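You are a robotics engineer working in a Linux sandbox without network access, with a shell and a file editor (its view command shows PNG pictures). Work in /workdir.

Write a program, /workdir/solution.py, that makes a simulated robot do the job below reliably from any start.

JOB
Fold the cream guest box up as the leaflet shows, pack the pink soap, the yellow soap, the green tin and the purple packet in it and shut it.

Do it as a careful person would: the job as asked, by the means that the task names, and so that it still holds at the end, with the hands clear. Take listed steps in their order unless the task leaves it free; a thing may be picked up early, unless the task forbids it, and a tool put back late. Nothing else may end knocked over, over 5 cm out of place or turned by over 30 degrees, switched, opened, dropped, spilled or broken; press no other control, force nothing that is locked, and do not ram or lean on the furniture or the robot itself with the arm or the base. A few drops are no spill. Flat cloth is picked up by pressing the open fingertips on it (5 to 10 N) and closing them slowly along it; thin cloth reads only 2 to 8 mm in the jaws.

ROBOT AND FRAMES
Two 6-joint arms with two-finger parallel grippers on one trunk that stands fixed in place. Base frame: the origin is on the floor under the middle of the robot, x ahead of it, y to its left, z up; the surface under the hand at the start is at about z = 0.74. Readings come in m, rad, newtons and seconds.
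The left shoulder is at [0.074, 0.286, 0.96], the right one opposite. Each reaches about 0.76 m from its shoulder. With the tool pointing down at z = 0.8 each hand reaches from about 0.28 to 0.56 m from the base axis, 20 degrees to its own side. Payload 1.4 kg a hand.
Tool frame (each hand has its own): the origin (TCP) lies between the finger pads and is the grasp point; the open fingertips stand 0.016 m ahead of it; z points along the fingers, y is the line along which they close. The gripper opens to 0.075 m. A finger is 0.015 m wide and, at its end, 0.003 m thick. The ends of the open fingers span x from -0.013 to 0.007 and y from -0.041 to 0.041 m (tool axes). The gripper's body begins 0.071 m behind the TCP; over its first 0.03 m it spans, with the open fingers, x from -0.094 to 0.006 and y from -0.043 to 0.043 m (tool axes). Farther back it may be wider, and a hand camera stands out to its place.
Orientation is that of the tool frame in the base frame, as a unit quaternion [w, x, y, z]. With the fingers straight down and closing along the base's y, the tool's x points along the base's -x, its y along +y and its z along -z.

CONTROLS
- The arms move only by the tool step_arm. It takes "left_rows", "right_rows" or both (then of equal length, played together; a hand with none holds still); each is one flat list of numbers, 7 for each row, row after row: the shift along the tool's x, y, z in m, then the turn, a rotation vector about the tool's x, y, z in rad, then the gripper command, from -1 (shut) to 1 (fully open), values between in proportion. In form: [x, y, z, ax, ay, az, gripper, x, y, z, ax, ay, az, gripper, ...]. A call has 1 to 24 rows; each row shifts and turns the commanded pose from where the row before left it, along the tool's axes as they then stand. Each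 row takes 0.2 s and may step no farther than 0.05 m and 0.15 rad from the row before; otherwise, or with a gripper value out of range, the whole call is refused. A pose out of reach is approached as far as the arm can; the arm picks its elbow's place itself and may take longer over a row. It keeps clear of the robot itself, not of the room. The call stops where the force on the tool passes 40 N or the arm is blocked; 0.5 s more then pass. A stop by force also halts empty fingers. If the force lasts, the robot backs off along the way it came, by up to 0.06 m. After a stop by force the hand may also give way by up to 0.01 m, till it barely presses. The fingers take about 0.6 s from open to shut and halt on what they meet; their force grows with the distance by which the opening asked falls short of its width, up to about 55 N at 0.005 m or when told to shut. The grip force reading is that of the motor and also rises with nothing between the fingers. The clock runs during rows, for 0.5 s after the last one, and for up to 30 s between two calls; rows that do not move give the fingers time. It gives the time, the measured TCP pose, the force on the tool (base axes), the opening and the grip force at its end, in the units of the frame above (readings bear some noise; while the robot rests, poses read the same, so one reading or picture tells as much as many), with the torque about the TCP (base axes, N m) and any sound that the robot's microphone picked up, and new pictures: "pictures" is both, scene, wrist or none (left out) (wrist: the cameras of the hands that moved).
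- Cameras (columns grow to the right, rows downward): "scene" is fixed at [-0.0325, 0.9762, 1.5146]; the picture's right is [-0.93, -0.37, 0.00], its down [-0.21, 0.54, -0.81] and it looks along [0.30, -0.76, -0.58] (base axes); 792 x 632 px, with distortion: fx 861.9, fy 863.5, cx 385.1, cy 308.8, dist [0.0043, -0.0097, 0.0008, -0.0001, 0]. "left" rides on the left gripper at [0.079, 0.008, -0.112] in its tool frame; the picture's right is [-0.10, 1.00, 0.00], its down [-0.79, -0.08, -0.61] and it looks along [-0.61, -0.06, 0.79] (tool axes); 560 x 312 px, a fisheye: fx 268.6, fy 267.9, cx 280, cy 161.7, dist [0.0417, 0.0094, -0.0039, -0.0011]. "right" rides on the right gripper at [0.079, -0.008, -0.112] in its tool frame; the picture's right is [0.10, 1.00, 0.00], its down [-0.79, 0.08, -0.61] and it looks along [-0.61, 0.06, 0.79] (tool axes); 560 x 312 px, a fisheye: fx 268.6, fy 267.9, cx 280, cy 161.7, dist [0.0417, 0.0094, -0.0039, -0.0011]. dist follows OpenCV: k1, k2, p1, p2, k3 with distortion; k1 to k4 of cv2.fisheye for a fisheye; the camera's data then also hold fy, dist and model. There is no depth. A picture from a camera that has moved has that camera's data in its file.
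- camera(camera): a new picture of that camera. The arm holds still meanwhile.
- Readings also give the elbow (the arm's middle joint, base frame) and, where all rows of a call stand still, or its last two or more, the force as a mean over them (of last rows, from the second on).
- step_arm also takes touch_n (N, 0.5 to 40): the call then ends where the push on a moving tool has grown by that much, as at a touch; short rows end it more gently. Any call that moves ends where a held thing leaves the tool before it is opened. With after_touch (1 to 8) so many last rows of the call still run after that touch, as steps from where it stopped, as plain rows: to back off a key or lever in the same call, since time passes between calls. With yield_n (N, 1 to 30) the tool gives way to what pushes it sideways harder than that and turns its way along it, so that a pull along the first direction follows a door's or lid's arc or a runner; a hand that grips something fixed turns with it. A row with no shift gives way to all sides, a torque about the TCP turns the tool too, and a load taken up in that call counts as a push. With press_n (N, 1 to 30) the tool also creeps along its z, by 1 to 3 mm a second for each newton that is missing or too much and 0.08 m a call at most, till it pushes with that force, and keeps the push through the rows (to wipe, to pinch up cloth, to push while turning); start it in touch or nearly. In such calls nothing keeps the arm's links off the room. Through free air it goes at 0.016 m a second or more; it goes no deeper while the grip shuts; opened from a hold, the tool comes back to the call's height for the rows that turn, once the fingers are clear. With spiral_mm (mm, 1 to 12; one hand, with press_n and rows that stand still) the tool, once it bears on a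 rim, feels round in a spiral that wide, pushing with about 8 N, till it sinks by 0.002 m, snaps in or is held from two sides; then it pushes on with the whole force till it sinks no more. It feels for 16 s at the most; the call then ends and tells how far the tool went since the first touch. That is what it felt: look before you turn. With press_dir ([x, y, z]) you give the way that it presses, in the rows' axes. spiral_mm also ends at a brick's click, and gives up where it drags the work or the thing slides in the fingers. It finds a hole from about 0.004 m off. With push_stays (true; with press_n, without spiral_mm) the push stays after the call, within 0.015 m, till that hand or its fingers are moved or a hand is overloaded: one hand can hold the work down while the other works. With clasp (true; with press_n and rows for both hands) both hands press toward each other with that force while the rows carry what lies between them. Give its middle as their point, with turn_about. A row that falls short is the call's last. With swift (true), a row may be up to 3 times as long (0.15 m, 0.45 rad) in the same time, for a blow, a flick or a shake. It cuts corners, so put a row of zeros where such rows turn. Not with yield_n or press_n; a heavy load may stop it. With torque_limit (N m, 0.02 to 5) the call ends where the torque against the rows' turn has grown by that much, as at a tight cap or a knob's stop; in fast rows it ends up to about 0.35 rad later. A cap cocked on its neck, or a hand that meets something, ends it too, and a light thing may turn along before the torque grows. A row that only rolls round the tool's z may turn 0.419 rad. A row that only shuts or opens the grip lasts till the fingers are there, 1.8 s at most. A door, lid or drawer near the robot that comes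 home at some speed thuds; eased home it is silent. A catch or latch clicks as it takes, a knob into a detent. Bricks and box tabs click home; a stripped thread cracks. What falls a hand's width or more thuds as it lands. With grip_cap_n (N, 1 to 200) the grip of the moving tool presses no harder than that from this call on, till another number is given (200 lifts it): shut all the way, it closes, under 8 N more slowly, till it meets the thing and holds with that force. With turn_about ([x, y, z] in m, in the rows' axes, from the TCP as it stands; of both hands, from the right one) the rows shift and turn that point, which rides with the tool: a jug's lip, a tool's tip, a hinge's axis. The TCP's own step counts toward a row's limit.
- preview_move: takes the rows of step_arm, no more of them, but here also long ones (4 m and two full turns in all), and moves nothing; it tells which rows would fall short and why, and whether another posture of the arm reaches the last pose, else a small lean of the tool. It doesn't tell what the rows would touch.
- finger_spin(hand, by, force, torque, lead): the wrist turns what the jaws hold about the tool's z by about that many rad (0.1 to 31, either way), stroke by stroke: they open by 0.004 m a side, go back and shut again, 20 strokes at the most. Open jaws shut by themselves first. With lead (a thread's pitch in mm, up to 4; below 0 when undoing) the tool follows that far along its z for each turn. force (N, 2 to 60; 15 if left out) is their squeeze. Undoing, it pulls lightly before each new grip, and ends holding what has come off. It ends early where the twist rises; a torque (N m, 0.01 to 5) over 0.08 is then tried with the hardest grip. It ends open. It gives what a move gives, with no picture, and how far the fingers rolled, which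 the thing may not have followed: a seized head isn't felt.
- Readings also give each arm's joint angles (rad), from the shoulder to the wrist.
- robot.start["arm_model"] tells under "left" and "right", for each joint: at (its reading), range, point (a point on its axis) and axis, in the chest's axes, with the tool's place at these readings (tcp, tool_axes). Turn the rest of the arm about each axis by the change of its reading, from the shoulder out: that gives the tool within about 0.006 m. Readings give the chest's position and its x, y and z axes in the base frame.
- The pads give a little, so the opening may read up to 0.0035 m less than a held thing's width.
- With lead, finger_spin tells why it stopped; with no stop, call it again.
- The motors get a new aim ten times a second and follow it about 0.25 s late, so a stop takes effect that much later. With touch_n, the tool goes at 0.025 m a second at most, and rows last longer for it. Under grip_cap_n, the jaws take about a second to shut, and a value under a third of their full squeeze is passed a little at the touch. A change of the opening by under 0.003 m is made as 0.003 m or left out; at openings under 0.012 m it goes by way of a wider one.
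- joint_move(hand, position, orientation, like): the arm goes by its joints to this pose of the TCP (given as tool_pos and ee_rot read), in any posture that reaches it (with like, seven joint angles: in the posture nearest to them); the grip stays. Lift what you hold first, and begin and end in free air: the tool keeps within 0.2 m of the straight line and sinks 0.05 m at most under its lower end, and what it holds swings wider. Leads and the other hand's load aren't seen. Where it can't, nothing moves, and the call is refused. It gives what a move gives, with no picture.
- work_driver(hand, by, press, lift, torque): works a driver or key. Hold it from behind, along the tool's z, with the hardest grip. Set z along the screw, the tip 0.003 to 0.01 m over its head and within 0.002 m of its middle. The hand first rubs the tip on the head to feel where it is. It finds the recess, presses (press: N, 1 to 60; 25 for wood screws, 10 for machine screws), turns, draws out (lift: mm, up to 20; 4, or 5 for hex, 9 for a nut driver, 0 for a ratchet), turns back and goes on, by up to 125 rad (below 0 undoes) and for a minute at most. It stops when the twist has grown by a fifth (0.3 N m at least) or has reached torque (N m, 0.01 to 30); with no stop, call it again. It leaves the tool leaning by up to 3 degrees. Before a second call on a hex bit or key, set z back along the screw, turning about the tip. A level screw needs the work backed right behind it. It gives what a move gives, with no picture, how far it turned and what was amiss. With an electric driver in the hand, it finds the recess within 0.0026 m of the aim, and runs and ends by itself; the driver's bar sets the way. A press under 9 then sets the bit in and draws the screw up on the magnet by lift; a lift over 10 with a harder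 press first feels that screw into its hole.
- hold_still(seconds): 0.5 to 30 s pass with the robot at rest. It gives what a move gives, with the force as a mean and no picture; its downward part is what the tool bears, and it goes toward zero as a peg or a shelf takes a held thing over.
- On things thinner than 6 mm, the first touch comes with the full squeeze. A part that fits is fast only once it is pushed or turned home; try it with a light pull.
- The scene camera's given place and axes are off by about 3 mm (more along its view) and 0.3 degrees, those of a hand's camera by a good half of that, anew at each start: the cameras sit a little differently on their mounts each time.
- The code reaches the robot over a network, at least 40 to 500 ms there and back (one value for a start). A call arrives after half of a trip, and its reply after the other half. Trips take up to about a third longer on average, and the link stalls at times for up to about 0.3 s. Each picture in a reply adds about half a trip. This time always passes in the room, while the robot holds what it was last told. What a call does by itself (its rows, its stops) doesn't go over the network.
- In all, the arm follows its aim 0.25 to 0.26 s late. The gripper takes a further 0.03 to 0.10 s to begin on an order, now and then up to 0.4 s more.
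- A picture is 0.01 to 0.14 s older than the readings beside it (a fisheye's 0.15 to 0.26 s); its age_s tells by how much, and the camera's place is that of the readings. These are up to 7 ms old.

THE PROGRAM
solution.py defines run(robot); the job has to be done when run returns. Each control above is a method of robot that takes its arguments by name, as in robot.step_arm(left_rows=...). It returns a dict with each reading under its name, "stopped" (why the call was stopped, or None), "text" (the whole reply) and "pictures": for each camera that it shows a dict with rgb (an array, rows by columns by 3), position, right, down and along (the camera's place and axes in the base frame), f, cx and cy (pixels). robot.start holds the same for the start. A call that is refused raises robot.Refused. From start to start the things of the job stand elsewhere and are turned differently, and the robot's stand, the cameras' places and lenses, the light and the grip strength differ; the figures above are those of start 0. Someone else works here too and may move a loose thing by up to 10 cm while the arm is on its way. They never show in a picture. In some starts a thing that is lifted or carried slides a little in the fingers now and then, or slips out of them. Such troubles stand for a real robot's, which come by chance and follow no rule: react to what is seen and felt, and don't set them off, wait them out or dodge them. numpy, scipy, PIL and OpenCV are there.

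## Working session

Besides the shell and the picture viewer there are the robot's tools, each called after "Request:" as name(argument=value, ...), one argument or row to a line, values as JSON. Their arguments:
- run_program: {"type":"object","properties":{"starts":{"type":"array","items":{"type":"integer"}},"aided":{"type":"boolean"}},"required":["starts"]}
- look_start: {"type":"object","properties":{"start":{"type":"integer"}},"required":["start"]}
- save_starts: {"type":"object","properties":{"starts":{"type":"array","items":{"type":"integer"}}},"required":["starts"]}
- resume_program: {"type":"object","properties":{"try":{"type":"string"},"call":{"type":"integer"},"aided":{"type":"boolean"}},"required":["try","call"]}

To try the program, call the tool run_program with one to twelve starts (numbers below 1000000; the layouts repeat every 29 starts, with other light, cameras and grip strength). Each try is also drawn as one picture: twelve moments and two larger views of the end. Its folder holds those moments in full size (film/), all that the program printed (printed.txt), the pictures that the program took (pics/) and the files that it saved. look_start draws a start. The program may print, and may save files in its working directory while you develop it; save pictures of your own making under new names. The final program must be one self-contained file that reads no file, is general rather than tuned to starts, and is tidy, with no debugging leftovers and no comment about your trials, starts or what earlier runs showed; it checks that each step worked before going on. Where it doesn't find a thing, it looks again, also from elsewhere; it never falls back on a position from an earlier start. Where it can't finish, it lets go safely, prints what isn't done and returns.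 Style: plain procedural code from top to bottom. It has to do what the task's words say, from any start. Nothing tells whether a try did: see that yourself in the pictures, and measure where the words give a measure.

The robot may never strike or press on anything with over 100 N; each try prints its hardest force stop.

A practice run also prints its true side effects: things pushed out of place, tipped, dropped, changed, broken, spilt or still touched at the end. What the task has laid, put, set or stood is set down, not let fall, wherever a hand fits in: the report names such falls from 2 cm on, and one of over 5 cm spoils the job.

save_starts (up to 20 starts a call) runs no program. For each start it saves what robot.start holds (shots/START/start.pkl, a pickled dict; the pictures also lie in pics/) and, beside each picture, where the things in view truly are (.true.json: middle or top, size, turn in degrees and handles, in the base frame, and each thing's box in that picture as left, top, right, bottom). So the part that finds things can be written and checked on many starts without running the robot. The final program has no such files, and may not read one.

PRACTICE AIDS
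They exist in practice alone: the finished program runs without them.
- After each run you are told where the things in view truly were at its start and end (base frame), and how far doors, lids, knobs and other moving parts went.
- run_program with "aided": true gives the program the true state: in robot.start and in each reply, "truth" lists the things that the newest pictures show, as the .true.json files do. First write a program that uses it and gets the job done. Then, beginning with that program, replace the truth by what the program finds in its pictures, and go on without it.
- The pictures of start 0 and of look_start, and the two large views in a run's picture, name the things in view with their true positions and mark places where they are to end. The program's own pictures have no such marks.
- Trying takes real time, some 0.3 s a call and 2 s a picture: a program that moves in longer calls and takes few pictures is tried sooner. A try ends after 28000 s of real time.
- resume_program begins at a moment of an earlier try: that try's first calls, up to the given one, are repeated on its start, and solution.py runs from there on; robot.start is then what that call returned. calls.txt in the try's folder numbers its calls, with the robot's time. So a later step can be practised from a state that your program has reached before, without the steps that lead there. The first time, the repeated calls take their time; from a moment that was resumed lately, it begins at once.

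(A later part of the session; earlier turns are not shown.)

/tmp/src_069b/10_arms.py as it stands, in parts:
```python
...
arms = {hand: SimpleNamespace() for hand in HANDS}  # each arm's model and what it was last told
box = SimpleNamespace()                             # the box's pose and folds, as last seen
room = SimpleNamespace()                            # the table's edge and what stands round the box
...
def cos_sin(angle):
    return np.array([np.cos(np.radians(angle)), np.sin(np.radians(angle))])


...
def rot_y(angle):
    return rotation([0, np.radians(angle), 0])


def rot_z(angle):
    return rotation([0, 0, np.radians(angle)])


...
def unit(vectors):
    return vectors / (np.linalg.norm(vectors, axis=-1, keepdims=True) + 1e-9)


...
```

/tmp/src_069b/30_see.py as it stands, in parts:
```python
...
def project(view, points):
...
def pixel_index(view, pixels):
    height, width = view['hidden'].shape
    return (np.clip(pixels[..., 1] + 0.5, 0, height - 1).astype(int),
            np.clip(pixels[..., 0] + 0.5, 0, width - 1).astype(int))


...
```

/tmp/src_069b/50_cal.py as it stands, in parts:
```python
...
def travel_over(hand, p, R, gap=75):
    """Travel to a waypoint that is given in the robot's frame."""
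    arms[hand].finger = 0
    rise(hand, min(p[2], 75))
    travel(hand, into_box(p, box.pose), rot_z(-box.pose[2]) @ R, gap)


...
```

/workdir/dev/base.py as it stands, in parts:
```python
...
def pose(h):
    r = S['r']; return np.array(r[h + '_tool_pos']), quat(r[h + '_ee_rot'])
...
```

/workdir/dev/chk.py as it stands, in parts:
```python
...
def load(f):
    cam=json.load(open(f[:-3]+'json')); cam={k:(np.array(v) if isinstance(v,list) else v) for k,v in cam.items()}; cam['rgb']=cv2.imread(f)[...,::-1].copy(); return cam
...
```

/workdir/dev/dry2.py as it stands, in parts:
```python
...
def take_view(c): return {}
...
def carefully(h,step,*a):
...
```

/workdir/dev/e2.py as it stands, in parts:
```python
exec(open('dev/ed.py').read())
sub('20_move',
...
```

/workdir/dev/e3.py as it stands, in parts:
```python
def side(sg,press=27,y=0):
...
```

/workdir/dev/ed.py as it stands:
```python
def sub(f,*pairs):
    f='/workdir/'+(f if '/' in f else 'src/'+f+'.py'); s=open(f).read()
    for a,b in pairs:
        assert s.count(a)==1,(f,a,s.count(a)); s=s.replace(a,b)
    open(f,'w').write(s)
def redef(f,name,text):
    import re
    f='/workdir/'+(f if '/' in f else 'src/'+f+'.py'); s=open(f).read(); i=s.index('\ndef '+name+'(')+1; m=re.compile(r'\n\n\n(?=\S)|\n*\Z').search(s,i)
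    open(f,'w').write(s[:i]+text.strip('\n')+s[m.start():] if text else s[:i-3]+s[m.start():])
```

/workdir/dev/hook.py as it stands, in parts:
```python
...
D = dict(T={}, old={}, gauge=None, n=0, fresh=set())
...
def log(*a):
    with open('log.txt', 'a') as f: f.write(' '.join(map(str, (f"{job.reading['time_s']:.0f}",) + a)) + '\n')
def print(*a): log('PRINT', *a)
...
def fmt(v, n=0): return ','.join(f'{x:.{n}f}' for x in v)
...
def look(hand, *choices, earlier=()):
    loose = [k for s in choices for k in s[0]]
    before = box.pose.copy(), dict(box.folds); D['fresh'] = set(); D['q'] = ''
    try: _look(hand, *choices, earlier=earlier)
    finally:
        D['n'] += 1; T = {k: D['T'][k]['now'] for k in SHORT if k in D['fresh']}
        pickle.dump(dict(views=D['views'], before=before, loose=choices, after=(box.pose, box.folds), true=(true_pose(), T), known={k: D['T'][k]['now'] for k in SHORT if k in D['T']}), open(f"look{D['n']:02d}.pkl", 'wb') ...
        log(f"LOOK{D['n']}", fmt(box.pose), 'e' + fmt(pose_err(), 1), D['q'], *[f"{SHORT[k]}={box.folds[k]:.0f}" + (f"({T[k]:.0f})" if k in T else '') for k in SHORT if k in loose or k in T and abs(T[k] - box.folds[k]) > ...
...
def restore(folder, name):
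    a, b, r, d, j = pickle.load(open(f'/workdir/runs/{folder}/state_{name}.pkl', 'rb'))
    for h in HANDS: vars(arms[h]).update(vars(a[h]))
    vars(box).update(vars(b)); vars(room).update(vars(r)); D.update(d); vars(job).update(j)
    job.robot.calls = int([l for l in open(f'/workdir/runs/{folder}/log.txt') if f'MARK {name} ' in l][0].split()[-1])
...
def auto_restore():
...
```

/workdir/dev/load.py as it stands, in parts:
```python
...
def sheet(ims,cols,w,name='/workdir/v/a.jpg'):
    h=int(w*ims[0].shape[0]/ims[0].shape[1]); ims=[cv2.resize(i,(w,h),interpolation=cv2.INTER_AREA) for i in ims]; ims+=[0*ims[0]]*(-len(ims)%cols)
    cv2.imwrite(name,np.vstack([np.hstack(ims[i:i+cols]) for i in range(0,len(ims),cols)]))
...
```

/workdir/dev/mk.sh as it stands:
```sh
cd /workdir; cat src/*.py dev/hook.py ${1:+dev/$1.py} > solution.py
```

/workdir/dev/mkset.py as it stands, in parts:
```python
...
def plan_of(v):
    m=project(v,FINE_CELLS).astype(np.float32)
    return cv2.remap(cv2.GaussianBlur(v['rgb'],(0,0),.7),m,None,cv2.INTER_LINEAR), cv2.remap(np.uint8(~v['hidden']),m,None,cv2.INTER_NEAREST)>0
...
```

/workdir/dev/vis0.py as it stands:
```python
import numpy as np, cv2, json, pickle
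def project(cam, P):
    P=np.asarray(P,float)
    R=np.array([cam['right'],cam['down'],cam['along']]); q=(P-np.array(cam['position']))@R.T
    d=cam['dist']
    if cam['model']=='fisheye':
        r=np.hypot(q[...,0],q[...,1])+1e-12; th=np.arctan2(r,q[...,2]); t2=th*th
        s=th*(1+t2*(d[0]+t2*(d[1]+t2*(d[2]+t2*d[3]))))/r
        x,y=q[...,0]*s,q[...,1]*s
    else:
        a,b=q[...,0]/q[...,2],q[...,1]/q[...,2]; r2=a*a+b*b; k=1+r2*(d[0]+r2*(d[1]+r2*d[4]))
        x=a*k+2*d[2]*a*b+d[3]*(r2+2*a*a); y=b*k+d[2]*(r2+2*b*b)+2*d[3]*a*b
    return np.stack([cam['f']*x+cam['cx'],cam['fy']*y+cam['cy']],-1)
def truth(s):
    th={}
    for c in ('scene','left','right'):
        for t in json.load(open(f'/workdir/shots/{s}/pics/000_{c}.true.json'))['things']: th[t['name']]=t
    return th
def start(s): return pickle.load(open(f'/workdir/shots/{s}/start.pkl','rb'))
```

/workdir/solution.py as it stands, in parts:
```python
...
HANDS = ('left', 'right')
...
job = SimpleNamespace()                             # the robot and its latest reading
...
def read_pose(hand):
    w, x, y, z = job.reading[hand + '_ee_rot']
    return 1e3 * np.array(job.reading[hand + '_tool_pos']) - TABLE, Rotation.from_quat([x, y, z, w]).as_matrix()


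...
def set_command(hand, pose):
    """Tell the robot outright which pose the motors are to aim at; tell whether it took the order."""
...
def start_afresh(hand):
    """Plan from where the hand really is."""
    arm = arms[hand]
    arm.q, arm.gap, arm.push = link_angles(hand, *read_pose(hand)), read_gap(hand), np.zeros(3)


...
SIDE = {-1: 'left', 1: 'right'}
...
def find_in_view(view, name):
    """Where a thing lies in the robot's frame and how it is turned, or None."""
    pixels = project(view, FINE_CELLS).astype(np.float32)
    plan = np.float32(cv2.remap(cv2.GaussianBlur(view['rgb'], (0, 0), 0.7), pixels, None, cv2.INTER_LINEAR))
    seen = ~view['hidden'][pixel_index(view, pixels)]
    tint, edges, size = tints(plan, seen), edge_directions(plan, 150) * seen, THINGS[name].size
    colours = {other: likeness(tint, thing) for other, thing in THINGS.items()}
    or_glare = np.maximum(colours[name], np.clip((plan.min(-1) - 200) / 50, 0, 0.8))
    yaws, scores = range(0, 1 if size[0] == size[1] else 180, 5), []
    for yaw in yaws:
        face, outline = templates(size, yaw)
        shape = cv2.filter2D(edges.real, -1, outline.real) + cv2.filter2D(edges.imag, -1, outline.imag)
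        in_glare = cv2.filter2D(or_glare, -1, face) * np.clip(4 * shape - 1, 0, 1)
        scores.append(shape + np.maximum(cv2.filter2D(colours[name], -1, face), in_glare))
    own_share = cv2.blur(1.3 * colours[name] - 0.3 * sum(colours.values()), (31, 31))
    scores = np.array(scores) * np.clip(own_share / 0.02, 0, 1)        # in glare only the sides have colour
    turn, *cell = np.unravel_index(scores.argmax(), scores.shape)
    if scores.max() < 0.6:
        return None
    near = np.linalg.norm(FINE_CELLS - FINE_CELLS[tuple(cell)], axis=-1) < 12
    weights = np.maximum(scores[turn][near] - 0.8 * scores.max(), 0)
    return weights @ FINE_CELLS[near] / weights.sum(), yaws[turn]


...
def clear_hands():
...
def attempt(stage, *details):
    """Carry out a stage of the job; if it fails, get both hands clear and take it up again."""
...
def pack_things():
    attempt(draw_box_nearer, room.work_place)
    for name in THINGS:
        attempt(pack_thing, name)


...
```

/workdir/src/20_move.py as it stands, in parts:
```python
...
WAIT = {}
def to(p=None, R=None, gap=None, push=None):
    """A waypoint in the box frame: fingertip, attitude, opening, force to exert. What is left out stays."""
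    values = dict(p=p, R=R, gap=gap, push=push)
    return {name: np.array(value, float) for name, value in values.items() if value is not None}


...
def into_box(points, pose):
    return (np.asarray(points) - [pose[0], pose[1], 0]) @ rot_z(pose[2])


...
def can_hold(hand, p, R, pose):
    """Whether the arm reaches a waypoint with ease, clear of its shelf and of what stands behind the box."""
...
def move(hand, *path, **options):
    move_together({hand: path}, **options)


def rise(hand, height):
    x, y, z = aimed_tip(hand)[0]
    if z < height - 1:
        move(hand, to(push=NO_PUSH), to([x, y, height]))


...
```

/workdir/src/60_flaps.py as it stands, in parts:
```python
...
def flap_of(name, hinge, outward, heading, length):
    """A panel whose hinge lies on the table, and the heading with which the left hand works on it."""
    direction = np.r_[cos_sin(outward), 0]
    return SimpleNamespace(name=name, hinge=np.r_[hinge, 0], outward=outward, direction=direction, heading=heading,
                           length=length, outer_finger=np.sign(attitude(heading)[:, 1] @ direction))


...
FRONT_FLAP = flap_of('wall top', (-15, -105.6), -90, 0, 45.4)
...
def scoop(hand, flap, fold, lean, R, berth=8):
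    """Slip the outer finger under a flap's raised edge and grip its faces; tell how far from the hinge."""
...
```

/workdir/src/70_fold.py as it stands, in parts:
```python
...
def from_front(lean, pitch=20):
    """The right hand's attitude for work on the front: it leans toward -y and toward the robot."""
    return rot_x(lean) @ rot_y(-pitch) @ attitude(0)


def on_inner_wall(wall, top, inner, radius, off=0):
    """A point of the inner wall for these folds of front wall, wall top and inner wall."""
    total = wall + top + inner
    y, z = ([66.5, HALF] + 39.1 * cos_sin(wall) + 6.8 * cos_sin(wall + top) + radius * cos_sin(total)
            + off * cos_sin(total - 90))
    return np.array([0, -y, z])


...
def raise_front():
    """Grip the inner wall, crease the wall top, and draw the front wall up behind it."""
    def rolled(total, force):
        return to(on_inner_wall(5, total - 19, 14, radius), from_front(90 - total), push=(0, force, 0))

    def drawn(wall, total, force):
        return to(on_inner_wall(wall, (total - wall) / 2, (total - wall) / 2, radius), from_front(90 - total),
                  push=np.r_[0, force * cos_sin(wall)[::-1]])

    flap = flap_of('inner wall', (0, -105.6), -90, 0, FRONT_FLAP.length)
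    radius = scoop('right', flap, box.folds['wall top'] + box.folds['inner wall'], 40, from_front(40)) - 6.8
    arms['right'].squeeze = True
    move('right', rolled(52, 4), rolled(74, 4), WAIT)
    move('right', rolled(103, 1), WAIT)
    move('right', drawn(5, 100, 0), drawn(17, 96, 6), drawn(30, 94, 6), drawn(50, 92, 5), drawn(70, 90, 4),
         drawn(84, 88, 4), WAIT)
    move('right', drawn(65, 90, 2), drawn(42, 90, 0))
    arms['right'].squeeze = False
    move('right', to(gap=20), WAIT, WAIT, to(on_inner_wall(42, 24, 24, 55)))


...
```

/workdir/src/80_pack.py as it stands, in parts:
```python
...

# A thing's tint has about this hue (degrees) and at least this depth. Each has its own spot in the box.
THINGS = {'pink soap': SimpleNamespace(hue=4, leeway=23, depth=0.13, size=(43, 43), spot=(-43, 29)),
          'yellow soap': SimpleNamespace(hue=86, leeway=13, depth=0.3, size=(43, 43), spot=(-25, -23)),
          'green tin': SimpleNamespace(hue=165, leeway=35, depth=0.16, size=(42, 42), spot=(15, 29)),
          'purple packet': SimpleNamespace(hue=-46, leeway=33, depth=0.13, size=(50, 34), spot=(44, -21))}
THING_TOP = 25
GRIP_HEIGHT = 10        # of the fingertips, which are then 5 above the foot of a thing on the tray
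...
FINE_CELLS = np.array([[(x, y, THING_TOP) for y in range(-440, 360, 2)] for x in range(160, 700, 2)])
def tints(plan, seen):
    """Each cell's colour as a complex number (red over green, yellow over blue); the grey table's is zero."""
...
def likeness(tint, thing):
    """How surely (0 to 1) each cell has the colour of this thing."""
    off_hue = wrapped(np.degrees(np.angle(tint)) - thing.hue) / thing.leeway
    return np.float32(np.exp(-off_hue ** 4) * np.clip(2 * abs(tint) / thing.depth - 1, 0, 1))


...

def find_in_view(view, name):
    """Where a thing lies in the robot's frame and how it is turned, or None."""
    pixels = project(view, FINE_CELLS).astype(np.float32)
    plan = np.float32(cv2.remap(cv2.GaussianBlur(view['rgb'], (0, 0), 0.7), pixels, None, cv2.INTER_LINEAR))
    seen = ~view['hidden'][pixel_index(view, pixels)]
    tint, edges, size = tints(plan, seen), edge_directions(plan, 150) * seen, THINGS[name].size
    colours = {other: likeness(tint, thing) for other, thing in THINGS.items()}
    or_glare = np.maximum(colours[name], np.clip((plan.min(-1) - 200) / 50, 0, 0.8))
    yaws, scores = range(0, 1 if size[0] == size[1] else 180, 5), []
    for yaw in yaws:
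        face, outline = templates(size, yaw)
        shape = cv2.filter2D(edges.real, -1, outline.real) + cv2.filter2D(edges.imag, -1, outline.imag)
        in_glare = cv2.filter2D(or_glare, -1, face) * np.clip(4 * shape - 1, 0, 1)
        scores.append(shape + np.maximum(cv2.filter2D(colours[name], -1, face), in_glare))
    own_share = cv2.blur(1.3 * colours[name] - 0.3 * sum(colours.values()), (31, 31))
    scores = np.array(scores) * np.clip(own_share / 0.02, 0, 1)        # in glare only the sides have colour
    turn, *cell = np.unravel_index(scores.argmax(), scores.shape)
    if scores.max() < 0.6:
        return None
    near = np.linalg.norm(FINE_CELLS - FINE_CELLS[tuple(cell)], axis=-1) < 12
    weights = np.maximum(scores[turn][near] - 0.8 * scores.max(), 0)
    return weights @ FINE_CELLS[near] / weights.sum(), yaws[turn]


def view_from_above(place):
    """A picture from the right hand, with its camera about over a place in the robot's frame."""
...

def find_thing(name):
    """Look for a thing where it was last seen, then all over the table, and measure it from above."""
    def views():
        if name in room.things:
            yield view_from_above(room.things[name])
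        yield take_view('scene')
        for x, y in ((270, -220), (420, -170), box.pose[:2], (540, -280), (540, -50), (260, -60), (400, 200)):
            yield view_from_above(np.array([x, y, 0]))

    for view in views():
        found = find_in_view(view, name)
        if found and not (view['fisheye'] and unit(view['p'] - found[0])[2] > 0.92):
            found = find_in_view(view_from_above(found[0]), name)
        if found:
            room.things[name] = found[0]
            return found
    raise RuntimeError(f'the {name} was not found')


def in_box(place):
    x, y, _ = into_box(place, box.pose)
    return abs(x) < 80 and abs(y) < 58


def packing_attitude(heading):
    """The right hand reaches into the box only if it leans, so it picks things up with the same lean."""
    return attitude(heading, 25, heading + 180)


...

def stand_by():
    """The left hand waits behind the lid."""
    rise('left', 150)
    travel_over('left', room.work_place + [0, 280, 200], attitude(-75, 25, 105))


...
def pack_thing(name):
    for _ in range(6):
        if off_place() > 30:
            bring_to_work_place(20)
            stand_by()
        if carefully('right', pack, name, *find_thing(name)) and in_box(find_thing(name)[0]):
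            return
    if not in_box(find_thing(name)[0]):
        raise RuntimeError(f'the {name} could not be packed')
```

```bash
cd /workdir && export OMP_NUM_THREADS=1 OPENBLAS_NUM_THREADS=1 && cp -r src src_076 && python3 - <<'E'
exec(open('dev/ed.py').read())
sub('70_fold',('''        return to(on_inner_wall(5, total - 19, 14, radius), from_front(90 - total), push=(0, force, 0))
''','''        return to(on_inner_wall(5, total - 19, 14, radius), from_front(90 - total, pitch), push=(0, force, 0))
'''),('''(total - wall) / 2, radius), from_front(90 - total),
''','''(total - wall) / 2, radius), from_front(90 - total, pitch),
'''),('''    flap = flap_of('inner wall', (0, -105.6), -90, 0, FRONT_FLAP.length)
    radius = scoop('right', flap, box.folds['wall top'] + box.folds['inner wall'], 40, from_front(40)) - 6.8
''','''    flap = flap_of('inner wall', (0, -105.6), -90, 0, FRONT_FLAP.length)
    arms['right'].finger = flap.outer_finger
    for pitch in (20, 27, 34):      # the arm reaches farther if the hand leans toward it
        if can_hold('right', on_inner_wall(5, 84, 14, 34), from_front(-13, pitch), box.pose):
            break
    radius = scoop('right', flap, box.folds['wall top'] + box.folds['inner wall'], 40, from_front(40, pitch)) - 6.8
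'''))
sub('80_pack',('''# A thing's tint has about this hue (degrees) and at least this depth. Each has its own spot in the box.
THINGS = {'pink soap': SimpleNamespace(hue=4, leeway=23, depth=0.13, size=(43, 43), spot=(-43, 29)),
          'yellow soap': SimpleNamespace(hue=86, leeway=13, depth=0.3, size=(43, 43), spot=(-25, -23)),
          'green tin': SimpleNamespace(hue=165, leeway=35, depth=0.16, size=(42, 42), spot=(15, 29)),
          'purple packet': SimpleNamespace(hue=-46, leeway=33, depth=0.13, size=(50, 34), spot=(44, -21))}
''','''# A thing's tint has about this hue (degrees) and at least this depth, on its top and on a skirt of its side.
# Each thing has its own spot in the box.
THINGS = {'pink soap': SimpleNamespace(hue=4, leeway=23, depth=0.13, size=(43, 43), skirt=21, spot=(-43, 29)),
          'yellow soap': SimpleNamespace(hue=86, leeway=13, depth=0.3, size=(43, 43), skirt=21, spot=(-25, -23)),
          'green tin': SimpleNamespace(hue=165, leeway=35, depth=0.16, size=(42, 42), skirt=7, spot=(15, 29)),
          'purple packet': SimpleNamespace(hue=-46, leeway=33, depth=0.13, size=(50, 34), skirt=21, spot=(44, -21))}
'''),('''def find_in_view(view, name):
    """Where a thing lies in the robot's frame and how it is turned, or None."""
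    pixels = project(view, FINE_CELLS).astype(np.float32)
    plan = np.float32(cv2.remap(cv2.GaussianBlur(view['rgb'], (0, 0), 0.7), pixels, None, cv2.INTER_LINEAR))
    seen = ~view['hidden'][pixel_index(view, pixels)]
''','''def plan_of(view):
    """The picture as a map of the level of the things' tops, and which of its cells are seen."""
    pixels = project(view, FINE_CELLS).astype(np.float32)
    plan = cv2.remap(cv2.GaussianBlur(view['rgb'], (0, 0), 0.7), pixels, None, cv2.INTER_LINEAR)
    return np.float32(plan), ~view['hidden'][pixel_index(view, pixels)]


def find_in_view(view, name):
    """Where a thing lies in the robot's frame and how it is turned, or None."""
    plan, seen = plan_of(view)
'''))
redef('80_pack','find_thing','''def searching_views(name):
    """Pictures of where a thing was last seen, then of all the table."""
    if name in room.things:
        yield view_from_above(room.things[name])
    yield take_view('scene')
    for x, y in ((270, -220), (420, -170), box.pose[:2], (540, -280), (540, -50), (260, -60), (400, 200)):
        yield view_from_above(np.array([x, y, 0]))


def find_thing(name):
    """Look for a thing and measure it from above."""
    for view in searching_views(name):
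        found = find_in_view(view, name)
        if found and not (view['fisheye'] and unit(view['p'] - found[0])[2] > 0.92):
            found = find_in_view(view_from_above(found[0]), name)
        if found:
            room.things[name] = found[0]
            return found
    raise RuntimeError(f'the {name} was not found')


def colour_patches(view, thing):
    """Which cells have a thing's colour or are, as its label is, enclosed by it."""
    kernel = cv2.getStructuringElement(cv2.MORPH_ELLIPSE, (15, 15))
    return cv2.morphologyEx(likeness(tints(*plan_of(view)), thing), cv2.MORPH_CLOSE, kernel)


def expected_patch(view, thing, place, facing):
    """The coloured cells of a round thing on its rim, whose top faces this way (None: it lies flat)."""
    def slab(upper, lower):
        points = [np.r_[thing.size[0] / 2 * cos_sin(a), 10.5 - z] for a in range(0, 360, 15) for z in (upper, lower)]
        points = place + (np.add(points, [0, 0, -10.5]) if facing is None else points @ (rot_z(facing) @ rot_y(90)).T)
        rays = points - view['p']
        cells = (view['p'] + rays * (THING_TOP - view['p'][2]) / rays[:, 2:] - place)[:, [1, 0]] / 2 + 22.5
        return cv2.fillConvexPoly(np.zeros((45, 45), np.float32), cv2.convexHull(cells.astype(np.int32).copy()), 1)

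    from_below = facing is not None and (view['p'] - place)[:2] @ cos_sin(facing) < 0
    return slab(0, thing.skirt) * (1 - slab(thing.skirt, 21) * (from_below and thing.skirt < 21))


def match_stance(views, thing, place):
    """How well a round thing's best stance near a place fits the views, where it is and which way it faces."""
    stances = [None, *range(0, 360, 10)]
    overlaps = np.zeros((len(stances), *FINE_CELLS.shape[:2]))
    for view in views:
        patches = colour_patches(view, thing)
        area = cv2.boxFilter(patches, -1, (37, 37), normalize=False)
        for number, facing in enumerate(stances):
            expected = expected_patch(view, thing, place, facing)
            shared = cv2.filter2D(patches, -1, expected)
            overlaps[number] += shared / (expected.sum() + np.maximum(area - shared, 0) + 1) / len(views)
    overlaps *= np.linalg.norm(FINE_CELLS - place, axis=-1) < 35
    number, *cell = np.unravel_index(overlaps.argmax(), overlaps.shape)
    return overlaps.max(), FINE_CELLS[tuple(cell)], stances[number]


def find_stance(name):
    """Look at a round thing from three sides: where it is, and which way its top faces if it stands on its rim."""
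    thing, tried = THINGS[name], np.zeros(FINE_CELLS.shape[:2], bool)
    for view in searching_views(name):
        patches = colour_patches(view, thing)
        spots = (cv2.GaussianBlur(patches, (0, 0), 6) - cv2.GaussianBlur(patches, (0, 0), 18)) * ~tried
        if spots.max() > 0.12:
            place = FINE_CELLS[np.unravel_index(spots.argmax(), spots.shape)]
            tried |= np.linalg.norm(FINE_CELLS - place, axis=-1) < 30
            views = [view_from_above(place + shift) for shift in ((0, -60, 0), (-70, 0, 0), (0, 60, 0))]
            overlap, place, facing = match_stance(views, thing, place)
            if overlap > 0.4:
                room.things[name] = place
                return place, facing
    return None, None
''')
E
cat > dev/st.py <<'E'
exec(open('/workdir/dev/load.py').read())
def V(r,n): return pickle.load(open(f'/workdir/runs/{r}/find{int(n):02d}.pkl','rb'))
for a in sys.argv[1:]:
    r,ns=a.split(':'); views=[V(r,n)[0] for n in ns.split(',')]
    for name in list(THINGS)[:3]:
        thing=THINGS[name]; S=[]
        for v in views:
            patches=colour_patches(v,thing); spots=(cv2.GaussianBlur(patches, (0, 0), 6) - cv2.GaussianBlur(patches, (0, 0), 18))
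            S.append((spots.max(),FINE_CELLS[np.unravel_index(spots.argmax(), spots.shape)]))
        t=time.time(); res=match_stance(views,thing,S[0][1])
        print(a,name,*[f'{s:.2f}@{p[0]},{p[1]}' for s,p in S],'->',round(res[0],2),res[1][:2],res[2],round(time.time()-t,1))
E
python3 dev/st.py 076_start183:16,19,21 076_start183:18,22,24 076_start183:12,13,14 076_start183:17,20,25
```

```text
076_start183:16,19,21 pink soap 0.22@456,-168 0.63@330,110 0.14@440,-176 -> 0.21 [ 456 -180] 100 0.9
076_start183:16,19,21 yellow soap 0.08@436,-296 0.61@342,56 0.03@440,-272 -> 0.08 [ 444 -284] 10 0.9
076_start183:16,19,21 green tin 0.31@448,-282 0.34@450,-284 0.25@446,-282 -> 0.56 [ 434 -280] 340 0.9
076_start183:18,22,24 pink soap 0.55@322,104 0.59@330,110 0.21@452,-168 -> 0.38 [328 120] None 0.8
076_start183:18,22,24 yellow soap 0.40@330,52 0.64@342,58 0.04@436,-284 -> 0.35 [340  64] None 0.9
076_start183:18,22,24 green tin 0.00@212,178 0.20@454,-278 0.31@448,-282 -> 0.0 [200 152] 80 0.9
076_start183:12,13,14 pink soap 0.50@426,-176 0.63@328,110 0.22@466,-170 -> 0.27 [ 442 -172] None 0.9
076_start183:12,13,14 yellow soap 0.40@328,52 0.61@342,56 0.02@424,-292 -> 0.3 [340  64] None 0.9
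076_start183:12,13,14 green tin 0.00@216,170 0.62@440,-282 0.62@440,-282 -> 0.0 [190 148] 80 0.9
076_start183:17,20,25 pink soap 0.13@452,-160 0.61@326,114 0.58@326,116 -> 0.08 [ 464 -176] 60 0.9
076_start183:17,20,25 yellow soap 0.65@344,72 0.64@338,64 0.64@340,64 -> 0.81 [342  68] None 0.8
076_start183:17,20,25 green tin 0.30@452,-286 0.00@188,358 0.00@164,358 -> 0.2 [ 458 -284] 180 0.9
```

```bash
cd /workdir && export OMP_NUM_THREADS=1 OPENBLAS_NUM_THREADS=1 && cat > dev/st2.py <<'E'
exec(open('/workdir/dev/load.py').read())
def V(r,n): return pickle.load(open(f'/workdir/runs/{r}/find{int(n):02d}.pkl','rb'))
thing=THINGS['green tin']; ims=[]
for n in (16,19,21,24):
    v=V('076_start183',n)[0]; plan,seen=plan_of(v); P=colour_patches(v,thing); print(v['p'])
    for place,f in (((454,-280,25),165),((434,-280,25),340)):
        i,j=(place[0]-160)//2,(place[1]+440)//2; s=np.s_[i-22:i+23,j-22:j+23]
        E=expected_patch(v,thing,np.array(place),f)
        if f==165: ims.append(cv2.resize(np.uint8(plan[s][...,::-1]),(225,225),interpolation=0))
        ims.append(cv2.resize(np.uint8(255*np.dstack([0*E,P[s],E])),(225,225),interpolation=0))
sheet(ims,6,225)
E
python3 dev/st2.py
```

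```text
[ 362.5 -292.6  253.6]
[ 346.3 -201.   254.8]
[ 398.8 -293.8  251.6]
[ 367.8 -292.   253.3]
```

View /workdir/v/a.jpg

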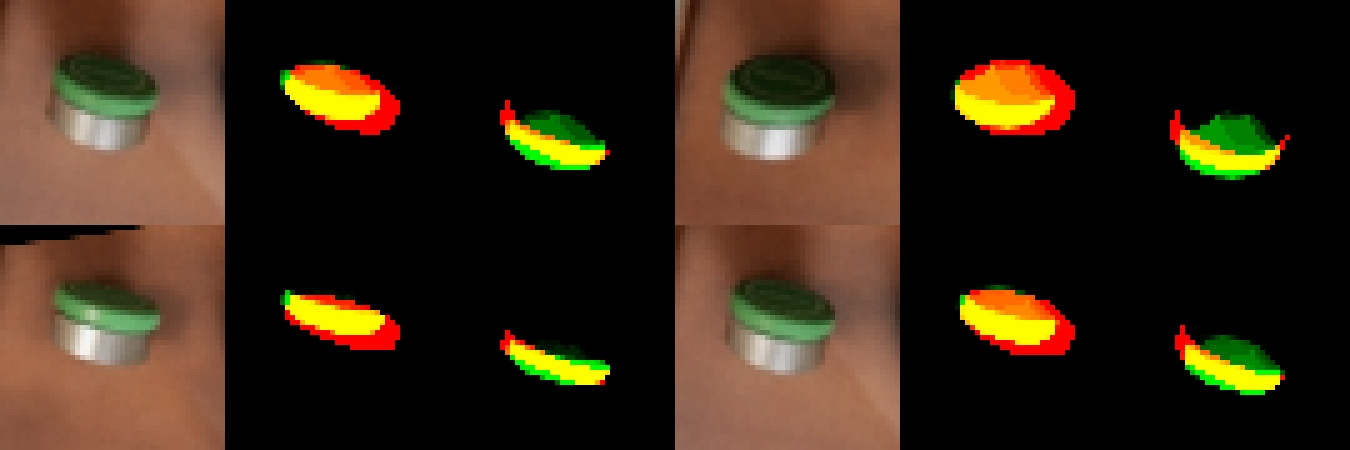

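```bash
cd /workdir && export OMP_NUM_THREADS=1 OPENBLAS_NUM_THREADS=1 && python3 - <<'E'
exec(open('dev/ed.py').read())
redef('80_pack','expected_patch','''def expected_patch(view, thing, place, facing):
    """The coloured cells of a round thing on its rim, whose top faces this way (None: it lies flat)."""
    def slab(*depths):
        points = [np.r_[thing.size[0] / 2 * cos_sin(turn), -depth] for turn in range(0, 360, 15) for depth in depths]
        if facing is not None:
            points = np.add(points, [0, 0, 10.5]) @ (rot_z(facing) @ rot_y(90)).T
        rays = place + points - view['p']
        x, y, _ = (view['p'] + rays * (THING_TOP - view['p'][2]) / rays[:, 2:] - place).T / 2 + 22.5
        return cv2.fillConvexPoly(np.zeros((45, 45), np.float32), cv2.convexHull(np.int32(np.c_[y, x])), 1)

    if facing is None:
        return slab(0, thing.skirt)
    if (view['p'] - place)[:2] @ cos_sin(facing) > 0:
        return slab(0, thing.skirt) - 0.5 * slab(0)     # an upright face is dim
    return slab(0, thing.skirt) * (1 - slab(thing.skirt, 21) * (0.5 if thing.skirt == 21 else 1))
''')
redef('80_pack','match_stance','''def match_stance(views, thing, place):
    """How well a round thing's best stance near a place fits the views, where it is and which way it faces."""
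    stances = [None, *range(0, 360, 10)]
    fits = np.zeros((len(stances), *FINE_CELLS.shape[:2]))
    for view in views:
        patches = colour_patches(view, thing)
        area = cv2.boxFilter(patches ** 2, -1, (37, 37), normalize=False) + 10
        for number, facing in enumerate(stances):
            expected = expected_patch(view, thing, place, facing)
            fit = cv2.filter2D(patches, -1, expected) / np.sqrt(area * (expected ** 2).sum())
            fits[number] += cv2.dilate(fit, np.ones((3, 3))) / len(views)
    fits *= np.linalg.norm(FINE_CELLS - place, axis=-1) < 35
    number, *cell = np.unravel_index(fits.argmax(), fits.shape)
    return fits.max(), FINE_CELLS[tuple(cell)], stances[number]
''')
E
python3 dev/st.py 076_start183:16,19,21 076_start183:24,22,21 076_start183:13,14,15 076_start183:17,20,25 076_start183:1,2,3 076_start183:6,7,8
```

```text
076_start183:16,19,21 pink soap 0.22@456,-168 0.63@330,110 0.14@440,-176 -> 0.51 [ 454 -182] 80 1.0
076_start183:16,19,21 yellow soap 0.08@436,-296 0.61@342,56 0.03@440,-272 -> 0.3 [ 434 -280] 170 0.8
076_start183:16,19,21 green tin 0.31@448,-282 0.34@450,-284 0.25@446,-282 -> 0.81 [ 450 -282] 170 0.8
076_start183:24,22,21 pink soap 0.21@452,-168 0.59@330,110 0.14@440,-176 -> 0.5 [ 456 -180] 80 0.8
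076_start183:24,22,21 yellow soap 0.04@436,-284 0.64@342,58 0.03@440,-272 -> 0.2 [ 438 -280] 160 0.8
076_start183:24,22,21 green tin 0.31@448,-282 0.20@454,-278 0.25@446,-282 -> 0.78 [ 436 -280] 350 0.9
076_start183:13,14,15 pink soap 0.63@328,110 0.22@466,-170 0.53@332,80 -> 0.54 [324 114] None 0.8
076_start183:13,14,15 yellow soap 0.61@342,56 0.02@424,-292 0.03@438,-264 -> 0.28 [340  38] 80 0.8
076_start183:13,14,15 green tin 0.62@440,-282 0.62@440,-282 0.62@440,-284 -> 0.91 [ 440 -284] None 0.9
076_start183:17,20,25 pink soap 0.13@452,-160 0.61@326,114 0.58@326,116 -> 0.25 [ 464 -154] 80 0.8
076_start183:17,20,25 yellow soap 0.65@344,72 0.64@338,64 0.64@340,64 -> 0.92 [342  66] None 0.9
076_start183:17,20,25 green tin 0.30@452,-286 0.00@188,358 0.00@164,358 -> 0.27 [ 454 -282] 180 0.8
076_start183:1,2,3 pink soap 0.37@528,-282 0.36@508,-300 0.62@514,-302 -> 0.79 [ 520 -296] None 0.9
076_start183:1,2,3 yellow soap 0.48@200,-302 0.41@520,-220 0.62@532,-218 -> 0.28 [ 198 -336] None 0.9
076_start183:1,2,3 green tin 0.00@206,-294 0.62@438,-284 0.62@442,-286 -> 0.0 [ 198 -302] None 0.9
076_start183:6,7,8 pink soap 0.10@466,-222 0.15@436,-180 0.57@342,80 -> 0.37 [ 458 -188] 90 0.9
076_start183:6,7,8 yellow soap 0.57@174,-298 0.51@526,-218 0.52@528,-222 -> 0.25 [ 178 -294] 60 0.9
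076_start183:6,7,8 green tin 0.61@444,-278 0.56@442,-282 0.00@536,-214 -> 0.57 [ 444 -284] None 0.9
```

```bash
cd /workdir && export OMP_NUM_THREADS=1 OPENBLAS_NUM_THREADS=1 && cat dev/ef.py dev/eg.py; python3 - <<'E'
exec(open('dev/ed.py').read())
sub('80_pack',('hue=165, leeway=35','hue=153, leeway=47'))
E
python3 dev/st.py 076_start183:16,19,21 076_start183:24,22,21 076_start183:24,21,31 | grep green
```

```text
exec(open('/workdir/dev/load.py').read())
s=open('/workdir/src/80_pack.py').read().replace('scores.max() < 0.6','scores.max() <= 0').replace('/ weights.sum(), yaws[turn]','/ weights.sum(), yaws[turn], scores.max()'); exec(s)
def one(d):
    out=[]; R=[pickle.load(open(f,'rb')) for f in sorted(glob.glob(d+'/find*.pkl'))]
    for i,(v,name,res,t) in enumerate(R):
        T={name:t} if t else {}
        if d.endswith('072_start172'): T={n:dict(centre=[c[0]+.022,c[1]+.003,.756],yaw=27,tilt=0) for n,c in zip(THINGS,([.355,-.293],[.43,-.256],[.321,-.225],[.396,-.188]))}
        for n,t in T.items():
            p=np.array(t['centre'])*1e3-TABLE; r=find_in_view(v,n)
            vis=1-v['hidden'][pixel_index(v,project(v,p+np.array([(x,y,10) for x in(-20,0,20) for y in(-20,0,20)])))].mean()
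            out.append(dict(id=f"{d.split('/')[-1]}:{i+1}",n=n,vis=vis,up=unit(v['p']-p)[2],fish=v['fisheye'],r=r,old=res if n==name else None,p=p,yaw=t['yaw'],tilt=t.get('tilt',0)))
    return out
ds=[os.path.dirname(d) for d in sorted(glob.glob(f'/workdir/runs/{sys.argv[1]}/find01.pkl'))]
O=sum(multiprocessing.Pool(2).map(one,ds,1),[]); pickle.dump(O,open('/tmp/ef.pkl','wb'))
exec(open('/workdir/dev/load.py').read())
np.set_printoptions(precision=2); O=pickle.load(open('/tmp/ef.pkl','rb')); ims=[]
for r in O:
    r['s']=r['r'][2] if r['r'] else 0; r['ok']=bool(r['r']) and np.linalg.norm((r['r'][0]-r['p'])[:2])<32
for lab,f in (('top',lambda r:r['fish'] and r['up']>.92),('obl',lambda r:r['fish'] and .6<r['up']<=.92),('scene',lambda r:not r['fish'])):
    for n in THINGS:
        R=[r for r in O if r['n']==n and f(r)]; H=[r['s'] for r in R if r['ok'] and r['vis']>.95]; M=[r['s'] for r in R if not r['ok']]+[0]
        Dv=[np.linalg.norm(r['r'][0]-r['old'][0]) for r in R if r['ok'] and r['old']]+[0]
        print(lab,n[:4],len(H),np.percentile(H+[9],[0,2,10,50]),'miss',len(M),np.percentile(M,[50,90,100]),'vs old',np.percentile(Dv,[50,90,98]))
for r in O:
    if r['ok'] and r['vis']>.95 and r['s']<.8 and r['up']>.58 or not r['ok'] and (r['s']>.5 or r['vis']>.95 and r['up']>.7):
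        d,n=r['id'].split(':'); v=pickle.load(open(f'/workdir/runs/{d}/find{int(n):02d}.pkl','rb'))[0]; c=r['r'][0] if r['s']>.5 else r['p']
        g=np.array([[(c[0]+x,c[1]+y,25) for y in np.linspace(-55,55,165)] for x in np.linspace(-55,55,165)])
        im=cv2.remap(v['rgb'][...,::-1].copy(),project(v,g).astype(np.float32),None,1)
        for j,t in enumerate((r['id'].replace('start','')+' '+r['n'][:3],f"{r['s']:.2f} u{r['up']:.2f}")): cv2.putText(im,t,(2,12+148*j),0,.42,(255,0,0) if r['ok'] else (0,0,255),1)
        ims.append(im)
print(len(ims)); sheet(ims[:60],10,150)
076_start183:16,19,21 green tin 0.43@446,-282 0.49@448,-284 0.33@444,-282 -> 0.86 [ 450 -284] 170 0.9
076_start183:24,22,21 green tin 0.43@444,-282 0.24@452,-276 0.33@444,-282 -> 0.79 [ 452 -284] 170 0.9
076_start183:24,21,31 green tin 0.43@444,-282 0.33@444,-282 0.33@444,-282 -> 0.86 [ 448 -284] 170 0.9
```

```bash
cd /workdir && export OMP_NUM_THREADS=1 OPENBLAS_NUM_THREADS=1 && python3 - <<'E'
exec(open('dev/ed.py').read())
sub('80_pack',('''            overlap, place, facing = match_stance(views, thing, place)
            if overlap > 0.4:
''','''            fit, place, facing = match_stance(views, thing, place)
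            if fit > 0.62:
'''),('''def stand_by():''','''def lay_flat(name):
    """A round thing that has slipped may stand on its rim: tip it over onto its back with both fingertips."""
    for _ in range(3):
        place, facing = find_stance(name)
        if facing is None:
            return
        way = [np.r_[place[:2] + off * cos_sin(facing), z] for off, z in ((38, 70), (38, 32), (26, 32), (-22, 43))]
        for turn in (180, 0, 160, 200, 20, -20, 90, -90):
            R = packing_attitude(facing + turn)
            if all(can_hold('right', p, R, np.zeros(3)) for p in way):
                travel_over('right', way[0], R, 10)
                move('right', *map(to, into_box(way[1:], box.pose)), WAIT, speed=5, touch_n=14)
                rise('right', 75)
                break


def stand_by():'''),('''        if carefully('right', pack, name, *find_thing(name)) and in_box(find_thing(name)[0]):
            return
''','''        if carefully('right', pack, name, *find_thing(name)):
            if in_box(find_thing(name)[0]):
                return
        elif THINGS[name].size[0] == THINGS[name].size[1]:
            carefully('right', lay_flat, name)
'''))
E
cat dev/x6.py; sed -n '/^def auto_restore/,/^def [a-z]/p' dev/hook.py | cut -c1-220; grep -n "^def mark" -A8 dev/hook.py | cut -c1-260; grep -n -B2 -A3 " 115[0-5]\." runs/076_start183/calls.txt | cut -c1-100; sed -n '/^def travel_over/,/^def [a-z]/p' src/*.py; python3 dev/ef.py '07[256]*' && python3 dev/eg.py
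```

```text
def main():
    name = auto_restore()
    if name == 'fold_side': fold_side(1)
    elif name == 'pack_things': pack_things(); attempt(shut_lid); clear_hands()
    elif name == 'fold_wing':
        for sign in SIDE: attempt(fold_wing, sign)
        attempt(fold_lid)
def auto_restore():
    import glob
    best = []
    for f in glob.glob('/workdir/runs/*/log.txt'):
        if f.split('/')[-2] < '067' or os.path.dirname(f) == os.getcwd(): continue
        seen = set()
        for l in open(f).readlines()[::-1]:
            w = l.split()
            if len(w) > 2 and w[1] == 'MARK' and w[2] not in seen:
                seen.add(w[2]); p = os.path.dirname(f) + f'/state_{w[2]}.pkl'
                if abs(float(w[0]) - job.robot.start['time_s']) < 25 and os.path.exists(p):
                    a = pickle.load(open(p, 'rb'))[0]
                    best.append((abs(float(w[0]) - job.robot.start['time_s']) + sum(np.linalg.norm(a[h].command[0] - read_pose(h)[0]) for h in HANDS) / 20, f.split('/')[-2], w[2], int(w[-1])))
    _, folder, name, calls = min(best); restore(folder, name); job.robot.calls = calls; log('RESUMED', folder, name); return name
86:def mark(name):
87-    pickle.dump((arms, box, room, D, {k: v for k, v in vars(job).items() if k not in ('robot', 'reading')}), open(f'state_{name}.pkl', 'wb')); log('MARK', name, 'call', job.robot.calls)
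88-def restore(folder, name):
89-    a, b, r, d, j = pickle.load(open(f'/workdir/runs/{folder}/state_{name}.pkl', 'rb'))
90-    for h in HANDS: vars(arms[h]).update(vars(a[h]))
91-    vars(box).update(vars(b)); vars(room).update(vars(r)); D.update(d); vars(job).update(j)
92-    job.robot.calls = int([l for l in open(f'/workdir/runs/{folder}/log.txt') if f'MARK {name} ' in l][0].split()[-1])
93-def _marked(f):
94-    def g(*a): mark(f.__name__); return f(*a)
651-651 1145.1 s joint_move
652-652 1145.9 s step_arm
653:653 1151.0 s step_arm
654:654 1154.0 s step_arm
655-655 1157.1 s step_arm
656-656 1157.2 s camera
657-657 1157.6 s camera
def travel_over(hand, p, R, gap=75):
    """Travel to a waypoint that is given in the robot's frame."""
    arms[hand].finger = 0
    rise(hand, min(p[2], 75))
    travel(hand, into_box(p, box.pose), rot_z(-box.pose[2]) @ R, gap)


def step_aside(hand):
top pink 30 [0.49 0.52 1.35 1.56] miss 8 [0.07 0.42 0.68] vs old [0.   0.55 0.94]
top yell 46 [1.18 1.18 1.29 1.53] miss 4 [0. 0. 0.] vs old [0.   0.29 0.68]
top gree 36 [0.41 0.41 0.56 1.63] miss 5 [0.   0.91 1.51] vs old [0.04 0.53 0.7 ]
top purp 29 [0.23 0.77 1.18 1.55] miss 7 [0.   1.62 1.65] vs old [0.   0.21 0.26]
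obl pink 137 [0.68 0.89 1.12 1.32] miss 15 [0.35 0.52 0.54] vs old [  0.     1.58 106.61]
obl yell 77 [1.09 1.16 1.24 1.36] miss 15 [0.42 0.46 0.51] vs old [0.   0.63 1.33]
obl gree 103 [0.67 0.68 1.39 1.46] miss 22 [0.   0.03 1.65] vs old [0.13 0.65 1.55]
obl purp 103 [0.11 0.66 1.22 1.46] miss 10 [0. 0. 0.] vs old [0.   0.47 0.68]
scene pink 20 [0.92 0.92 0.93 1.36] miss 17 [0.18 0.36 0.59] vs old [0.   0.82 1.26]
scene yell 14 [1.01 1.04 1.11 1.38] miss 13 [0.18 0.45 0.73] vs old [ 0.    0.75 12.83]
scene gree 18 [0.46 0.46 0.47 1.55] miss 17 [0.   0.01 0.2 ] vs old [0.35 1.34 1.93]
scene purp 11 [1.23 1.24 1.3  1.4 ] miss 12 [0.   0.44 0.46] vs old [0.   1.39 1.84]
37
```

View /workdir/v/a.jpg

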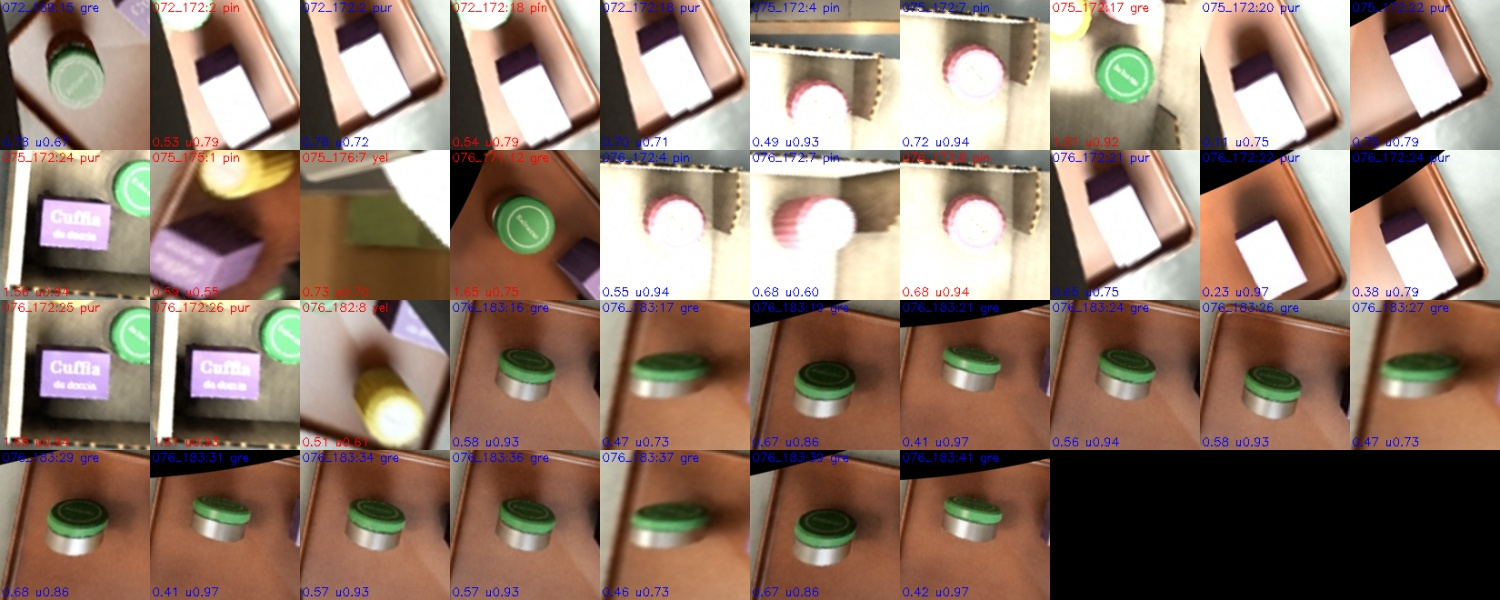

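```bash
cd /workdir && export OMP_NUM_THREADS=1 OPENBLAS_NUM_THREADS=1 && python3 - <<'E'
exec(open('dev/ed.py').read())
sub('80_pack',('''    turn, *cell = np.unravel_index(scores.argmax(), scores.shape)
    if scores.max() < 0.6:''','''    if name in room.things and in_box(room.things[name]):       # where it was set down, a fainter sign will do
        scores *= 1 + 0.5 * (np.linalg.norm(FINE_CELLS - room.things[name], axis=-1) < 14)
    turn, *cell = np.unravel_index(scores.argmax(), scores.shape)
    if scores.max() < 0.6:'''))
E
cat > dev/x7.py <<'E'
def main():
    if job.robot.start['time_s'] > 1100:
        restore('076_start183', 'pack_things'); room.work_place = np.array([375., 78, 0]); box.pose = np.array([372., 82, -3])
        for h in HANDS:
            arms[h].pinning = None; arms[h].finger = 0; arms[h].squeeze = False; set_command(h, read_pose(h)); start_afresh(h)
        look('right'); room.things['green tin'] = np.array([446., -279, 25])
        carefully('right', lay_flat, 'green tin')
        for name in list(THINGS)[2:]: attempt(pack_thing, name)
    else:
        auto_restore(); attempt(fold_front)
        for sign in SIDE: attempt(fold_wing, sign)
        attempt(fold_lid); pack_things()
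    attempt(shut_lid); print('done'); clear_hands()
E
cat >> dev/hook.py <<'E'
_match_stance = match_stance
def match_stance(views, thing, place):
    r = _match_stance(views, thing, place); D['st'] = D.get('st', 0) + 1
    pickle.dump(([{n: x for n, x in v.items() if n != 'edges'} for v in views], thing, place), open(f"stance{D['st']}.pkl", 'wb'))
    log('STANCE', thing.hue, f'{r[0]:.2f}', fmt(r[1][:2]), r[2]); return r
E
sh dev/mk.sh x7; python3 -c "compile(open('solution.py').read(),'s','exec')"
```

```text
(no output)
```

Request:
resume_program(
  try="076_start183",
  call=654,
  aided=true,
)

```text
start 183: the program ran to its end; ended at 1350 s after 108 calls; force stops 0; side effects: none; picture: runs/077_start183/film.png
truly, at the start (base frame, m): cream guest box middle [0.519, 0.1, 0.741], turned 77.0 degrees; pink soap middle [0.52, -0.294, 0.756], turned 78.0 degrees; cream guest box inside top [0.517, 0.1, 0.743], turned 77.0 degrees; yellow soap middle [0.537, -0.212, 0.756], turned 78.0 degrees; green tin middle [0.446, -0.279, 0.755], turned 78.0 degrees; purple packet middle [0.463, -0.196, 0.756], turned 78.0 degrees; cream guest box left lid wing middle [0.332, 0.044, 0.741], turned to 0.0 degrees (shut 90.0, open 0.0); cream guest box lid flap middle [0.281, 0.154, 0.741], turned to 0.0 degrees (shut 90.0, open 0.0); muddy handkerchief middle [0.147, -0.632, 0.761], its own corners [[0.267, -0.552, 0.761], [0.074, -0.512, 0.761], [0.033, -0.707, 0.761], [0.226, -0.747, 0.761]], 100% lying open; cream guest box lid middle [0.356, 0.137, 0.741], turned to 0.0 degrees (shut 90.0, open 0.0); cream guest box left back ear middle [0.412, 0.016, 0.741], turned to 0.0 degrees (shut 90.0, open 0.0); cream guest box back wall middle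 [0.435, 0.119, 0.741], turned to -0.0 degrees (shut 90.0, open 0.0); cream guest box right lid wing middle [0.375, 0.232, 0.741], turned to 0.0 degrees (shut 90.0, open 0.0); cream guest box left side middle [0.495, -0.004, 0.741], turned to 0.0 degrees (shut 90.0, open 0.0); cream guest box right back ear middle [0.459, 0.222, 0.741], turned to 0.0 degrees (shut 90.0, open 0.0); damp guest towel middle [0.502, -0.672, 0.775], its own corners [[0.593, -0.641, 0.763], [0.494, -0.586, 0.763], [0.344, -0.764, 0.763], [0.599, -0.778, 0.764]], 49% lying open
truly, at the end (base frame, m): cream guest box middle [0.374, 0.093, 0.741], turned -3.0 degrees; cream guest box inside top [0.374, 0.095, 0.743], turned -3.0 degrees; cherry wood tray middle [0.491, -0.245, 0.746], turned 78.0 degrees; cream guest box back wall middle [0.378, 0.161, 0.761], turned to 87.0 degrees (shut 90.0, open 0.0); cream guest box wall top middle [0.37, 0.03, 0.781], turned to 89.9 degrees (shut 90.0, open 0.0); cream guest box front wall middle [0.37, 0.027, 0.761], turned to 89.2 degrees (shut 90.0, open 0.0); cream guest box left front ear middle [0.308, 0.034, 0.761], turned to 89.5 degrees (shut 90.0, open 0.0); cream guest box inner wall middle [0.371, 0.034, 0.761], turned to 89.1 degrees (shut 90.0, open 0.0); cream guest box left lid wing middle [0.294, 0.104, 0.763], turned to 94.0 degrees (shut 90.0, open 0.0); cream guest box left side middle [0.288, 0.099, 0.761], turned to 89.7 degrees (shut 90.0, open 0.0); cream guest box lid middle [0.375, 0.1, 0.777], turned to 96.0 degrees (shut 90.0, open 0.0); cream guest box right lid wing middle [0.457, 0.094, 0.763], turned to 89.4 degrees (shut 90.0, open 0.0); cream guest box right side middle [0.461, 0.088, 0.761], turned to 89.7 degrees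 (shut 90.0, open 0.0); muddy handkerchief middle [0.147, -0.632, 0.761], its own corners [[0.267, -0.552, 0.761], [0.074, -0.512, 0.761], [0.033, -0.707, 0.761], [0.226, -0.747, 0.761]], 100% lying open
truly, parts that move: cream guest box left lid wing turns from 90 (shut) to 0 (open) degrees: 0 at the start, 0 to 158.7 on the way, 94 at the end; cream guest box lid flap turns from 90 (shut) to 0 (open) degrees: 0 at the start, 0 to 108.9 on the way, 83.3 at the end; cream guest box lid turns from 90 (shut) to 0 (open) degrees: 0 at the start, -0.4 to 96 on the way, 96 at the end; cream guest box left back ear turns from 90 (shut) to 0 (open) degrees: 0 at the start, -8.2 to 146.1 on the way, 89.4 at the end; cream guest box back wall turns from 90 (shut) to 0 (open) degrees: -0 at the start, -0.2 to 90.7 on the way, 87 at the end; cream guest box right lid wing turns from 90 (shut) to 0 (open) degrees: 0 at the start, 0 to 167.9 on the way, 89.4 at the end; cream guest box left side turns from 90 (shut) to 0 (open) degrees: 0 at the start, 0 to 139.9 on the way, 89.7 at the end; cream guest box right back ear turns from 90 (shut) to 0 (open) degrees: 0 at the start, -28.8 to 146.6 on the way, 90.1 at the end
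```

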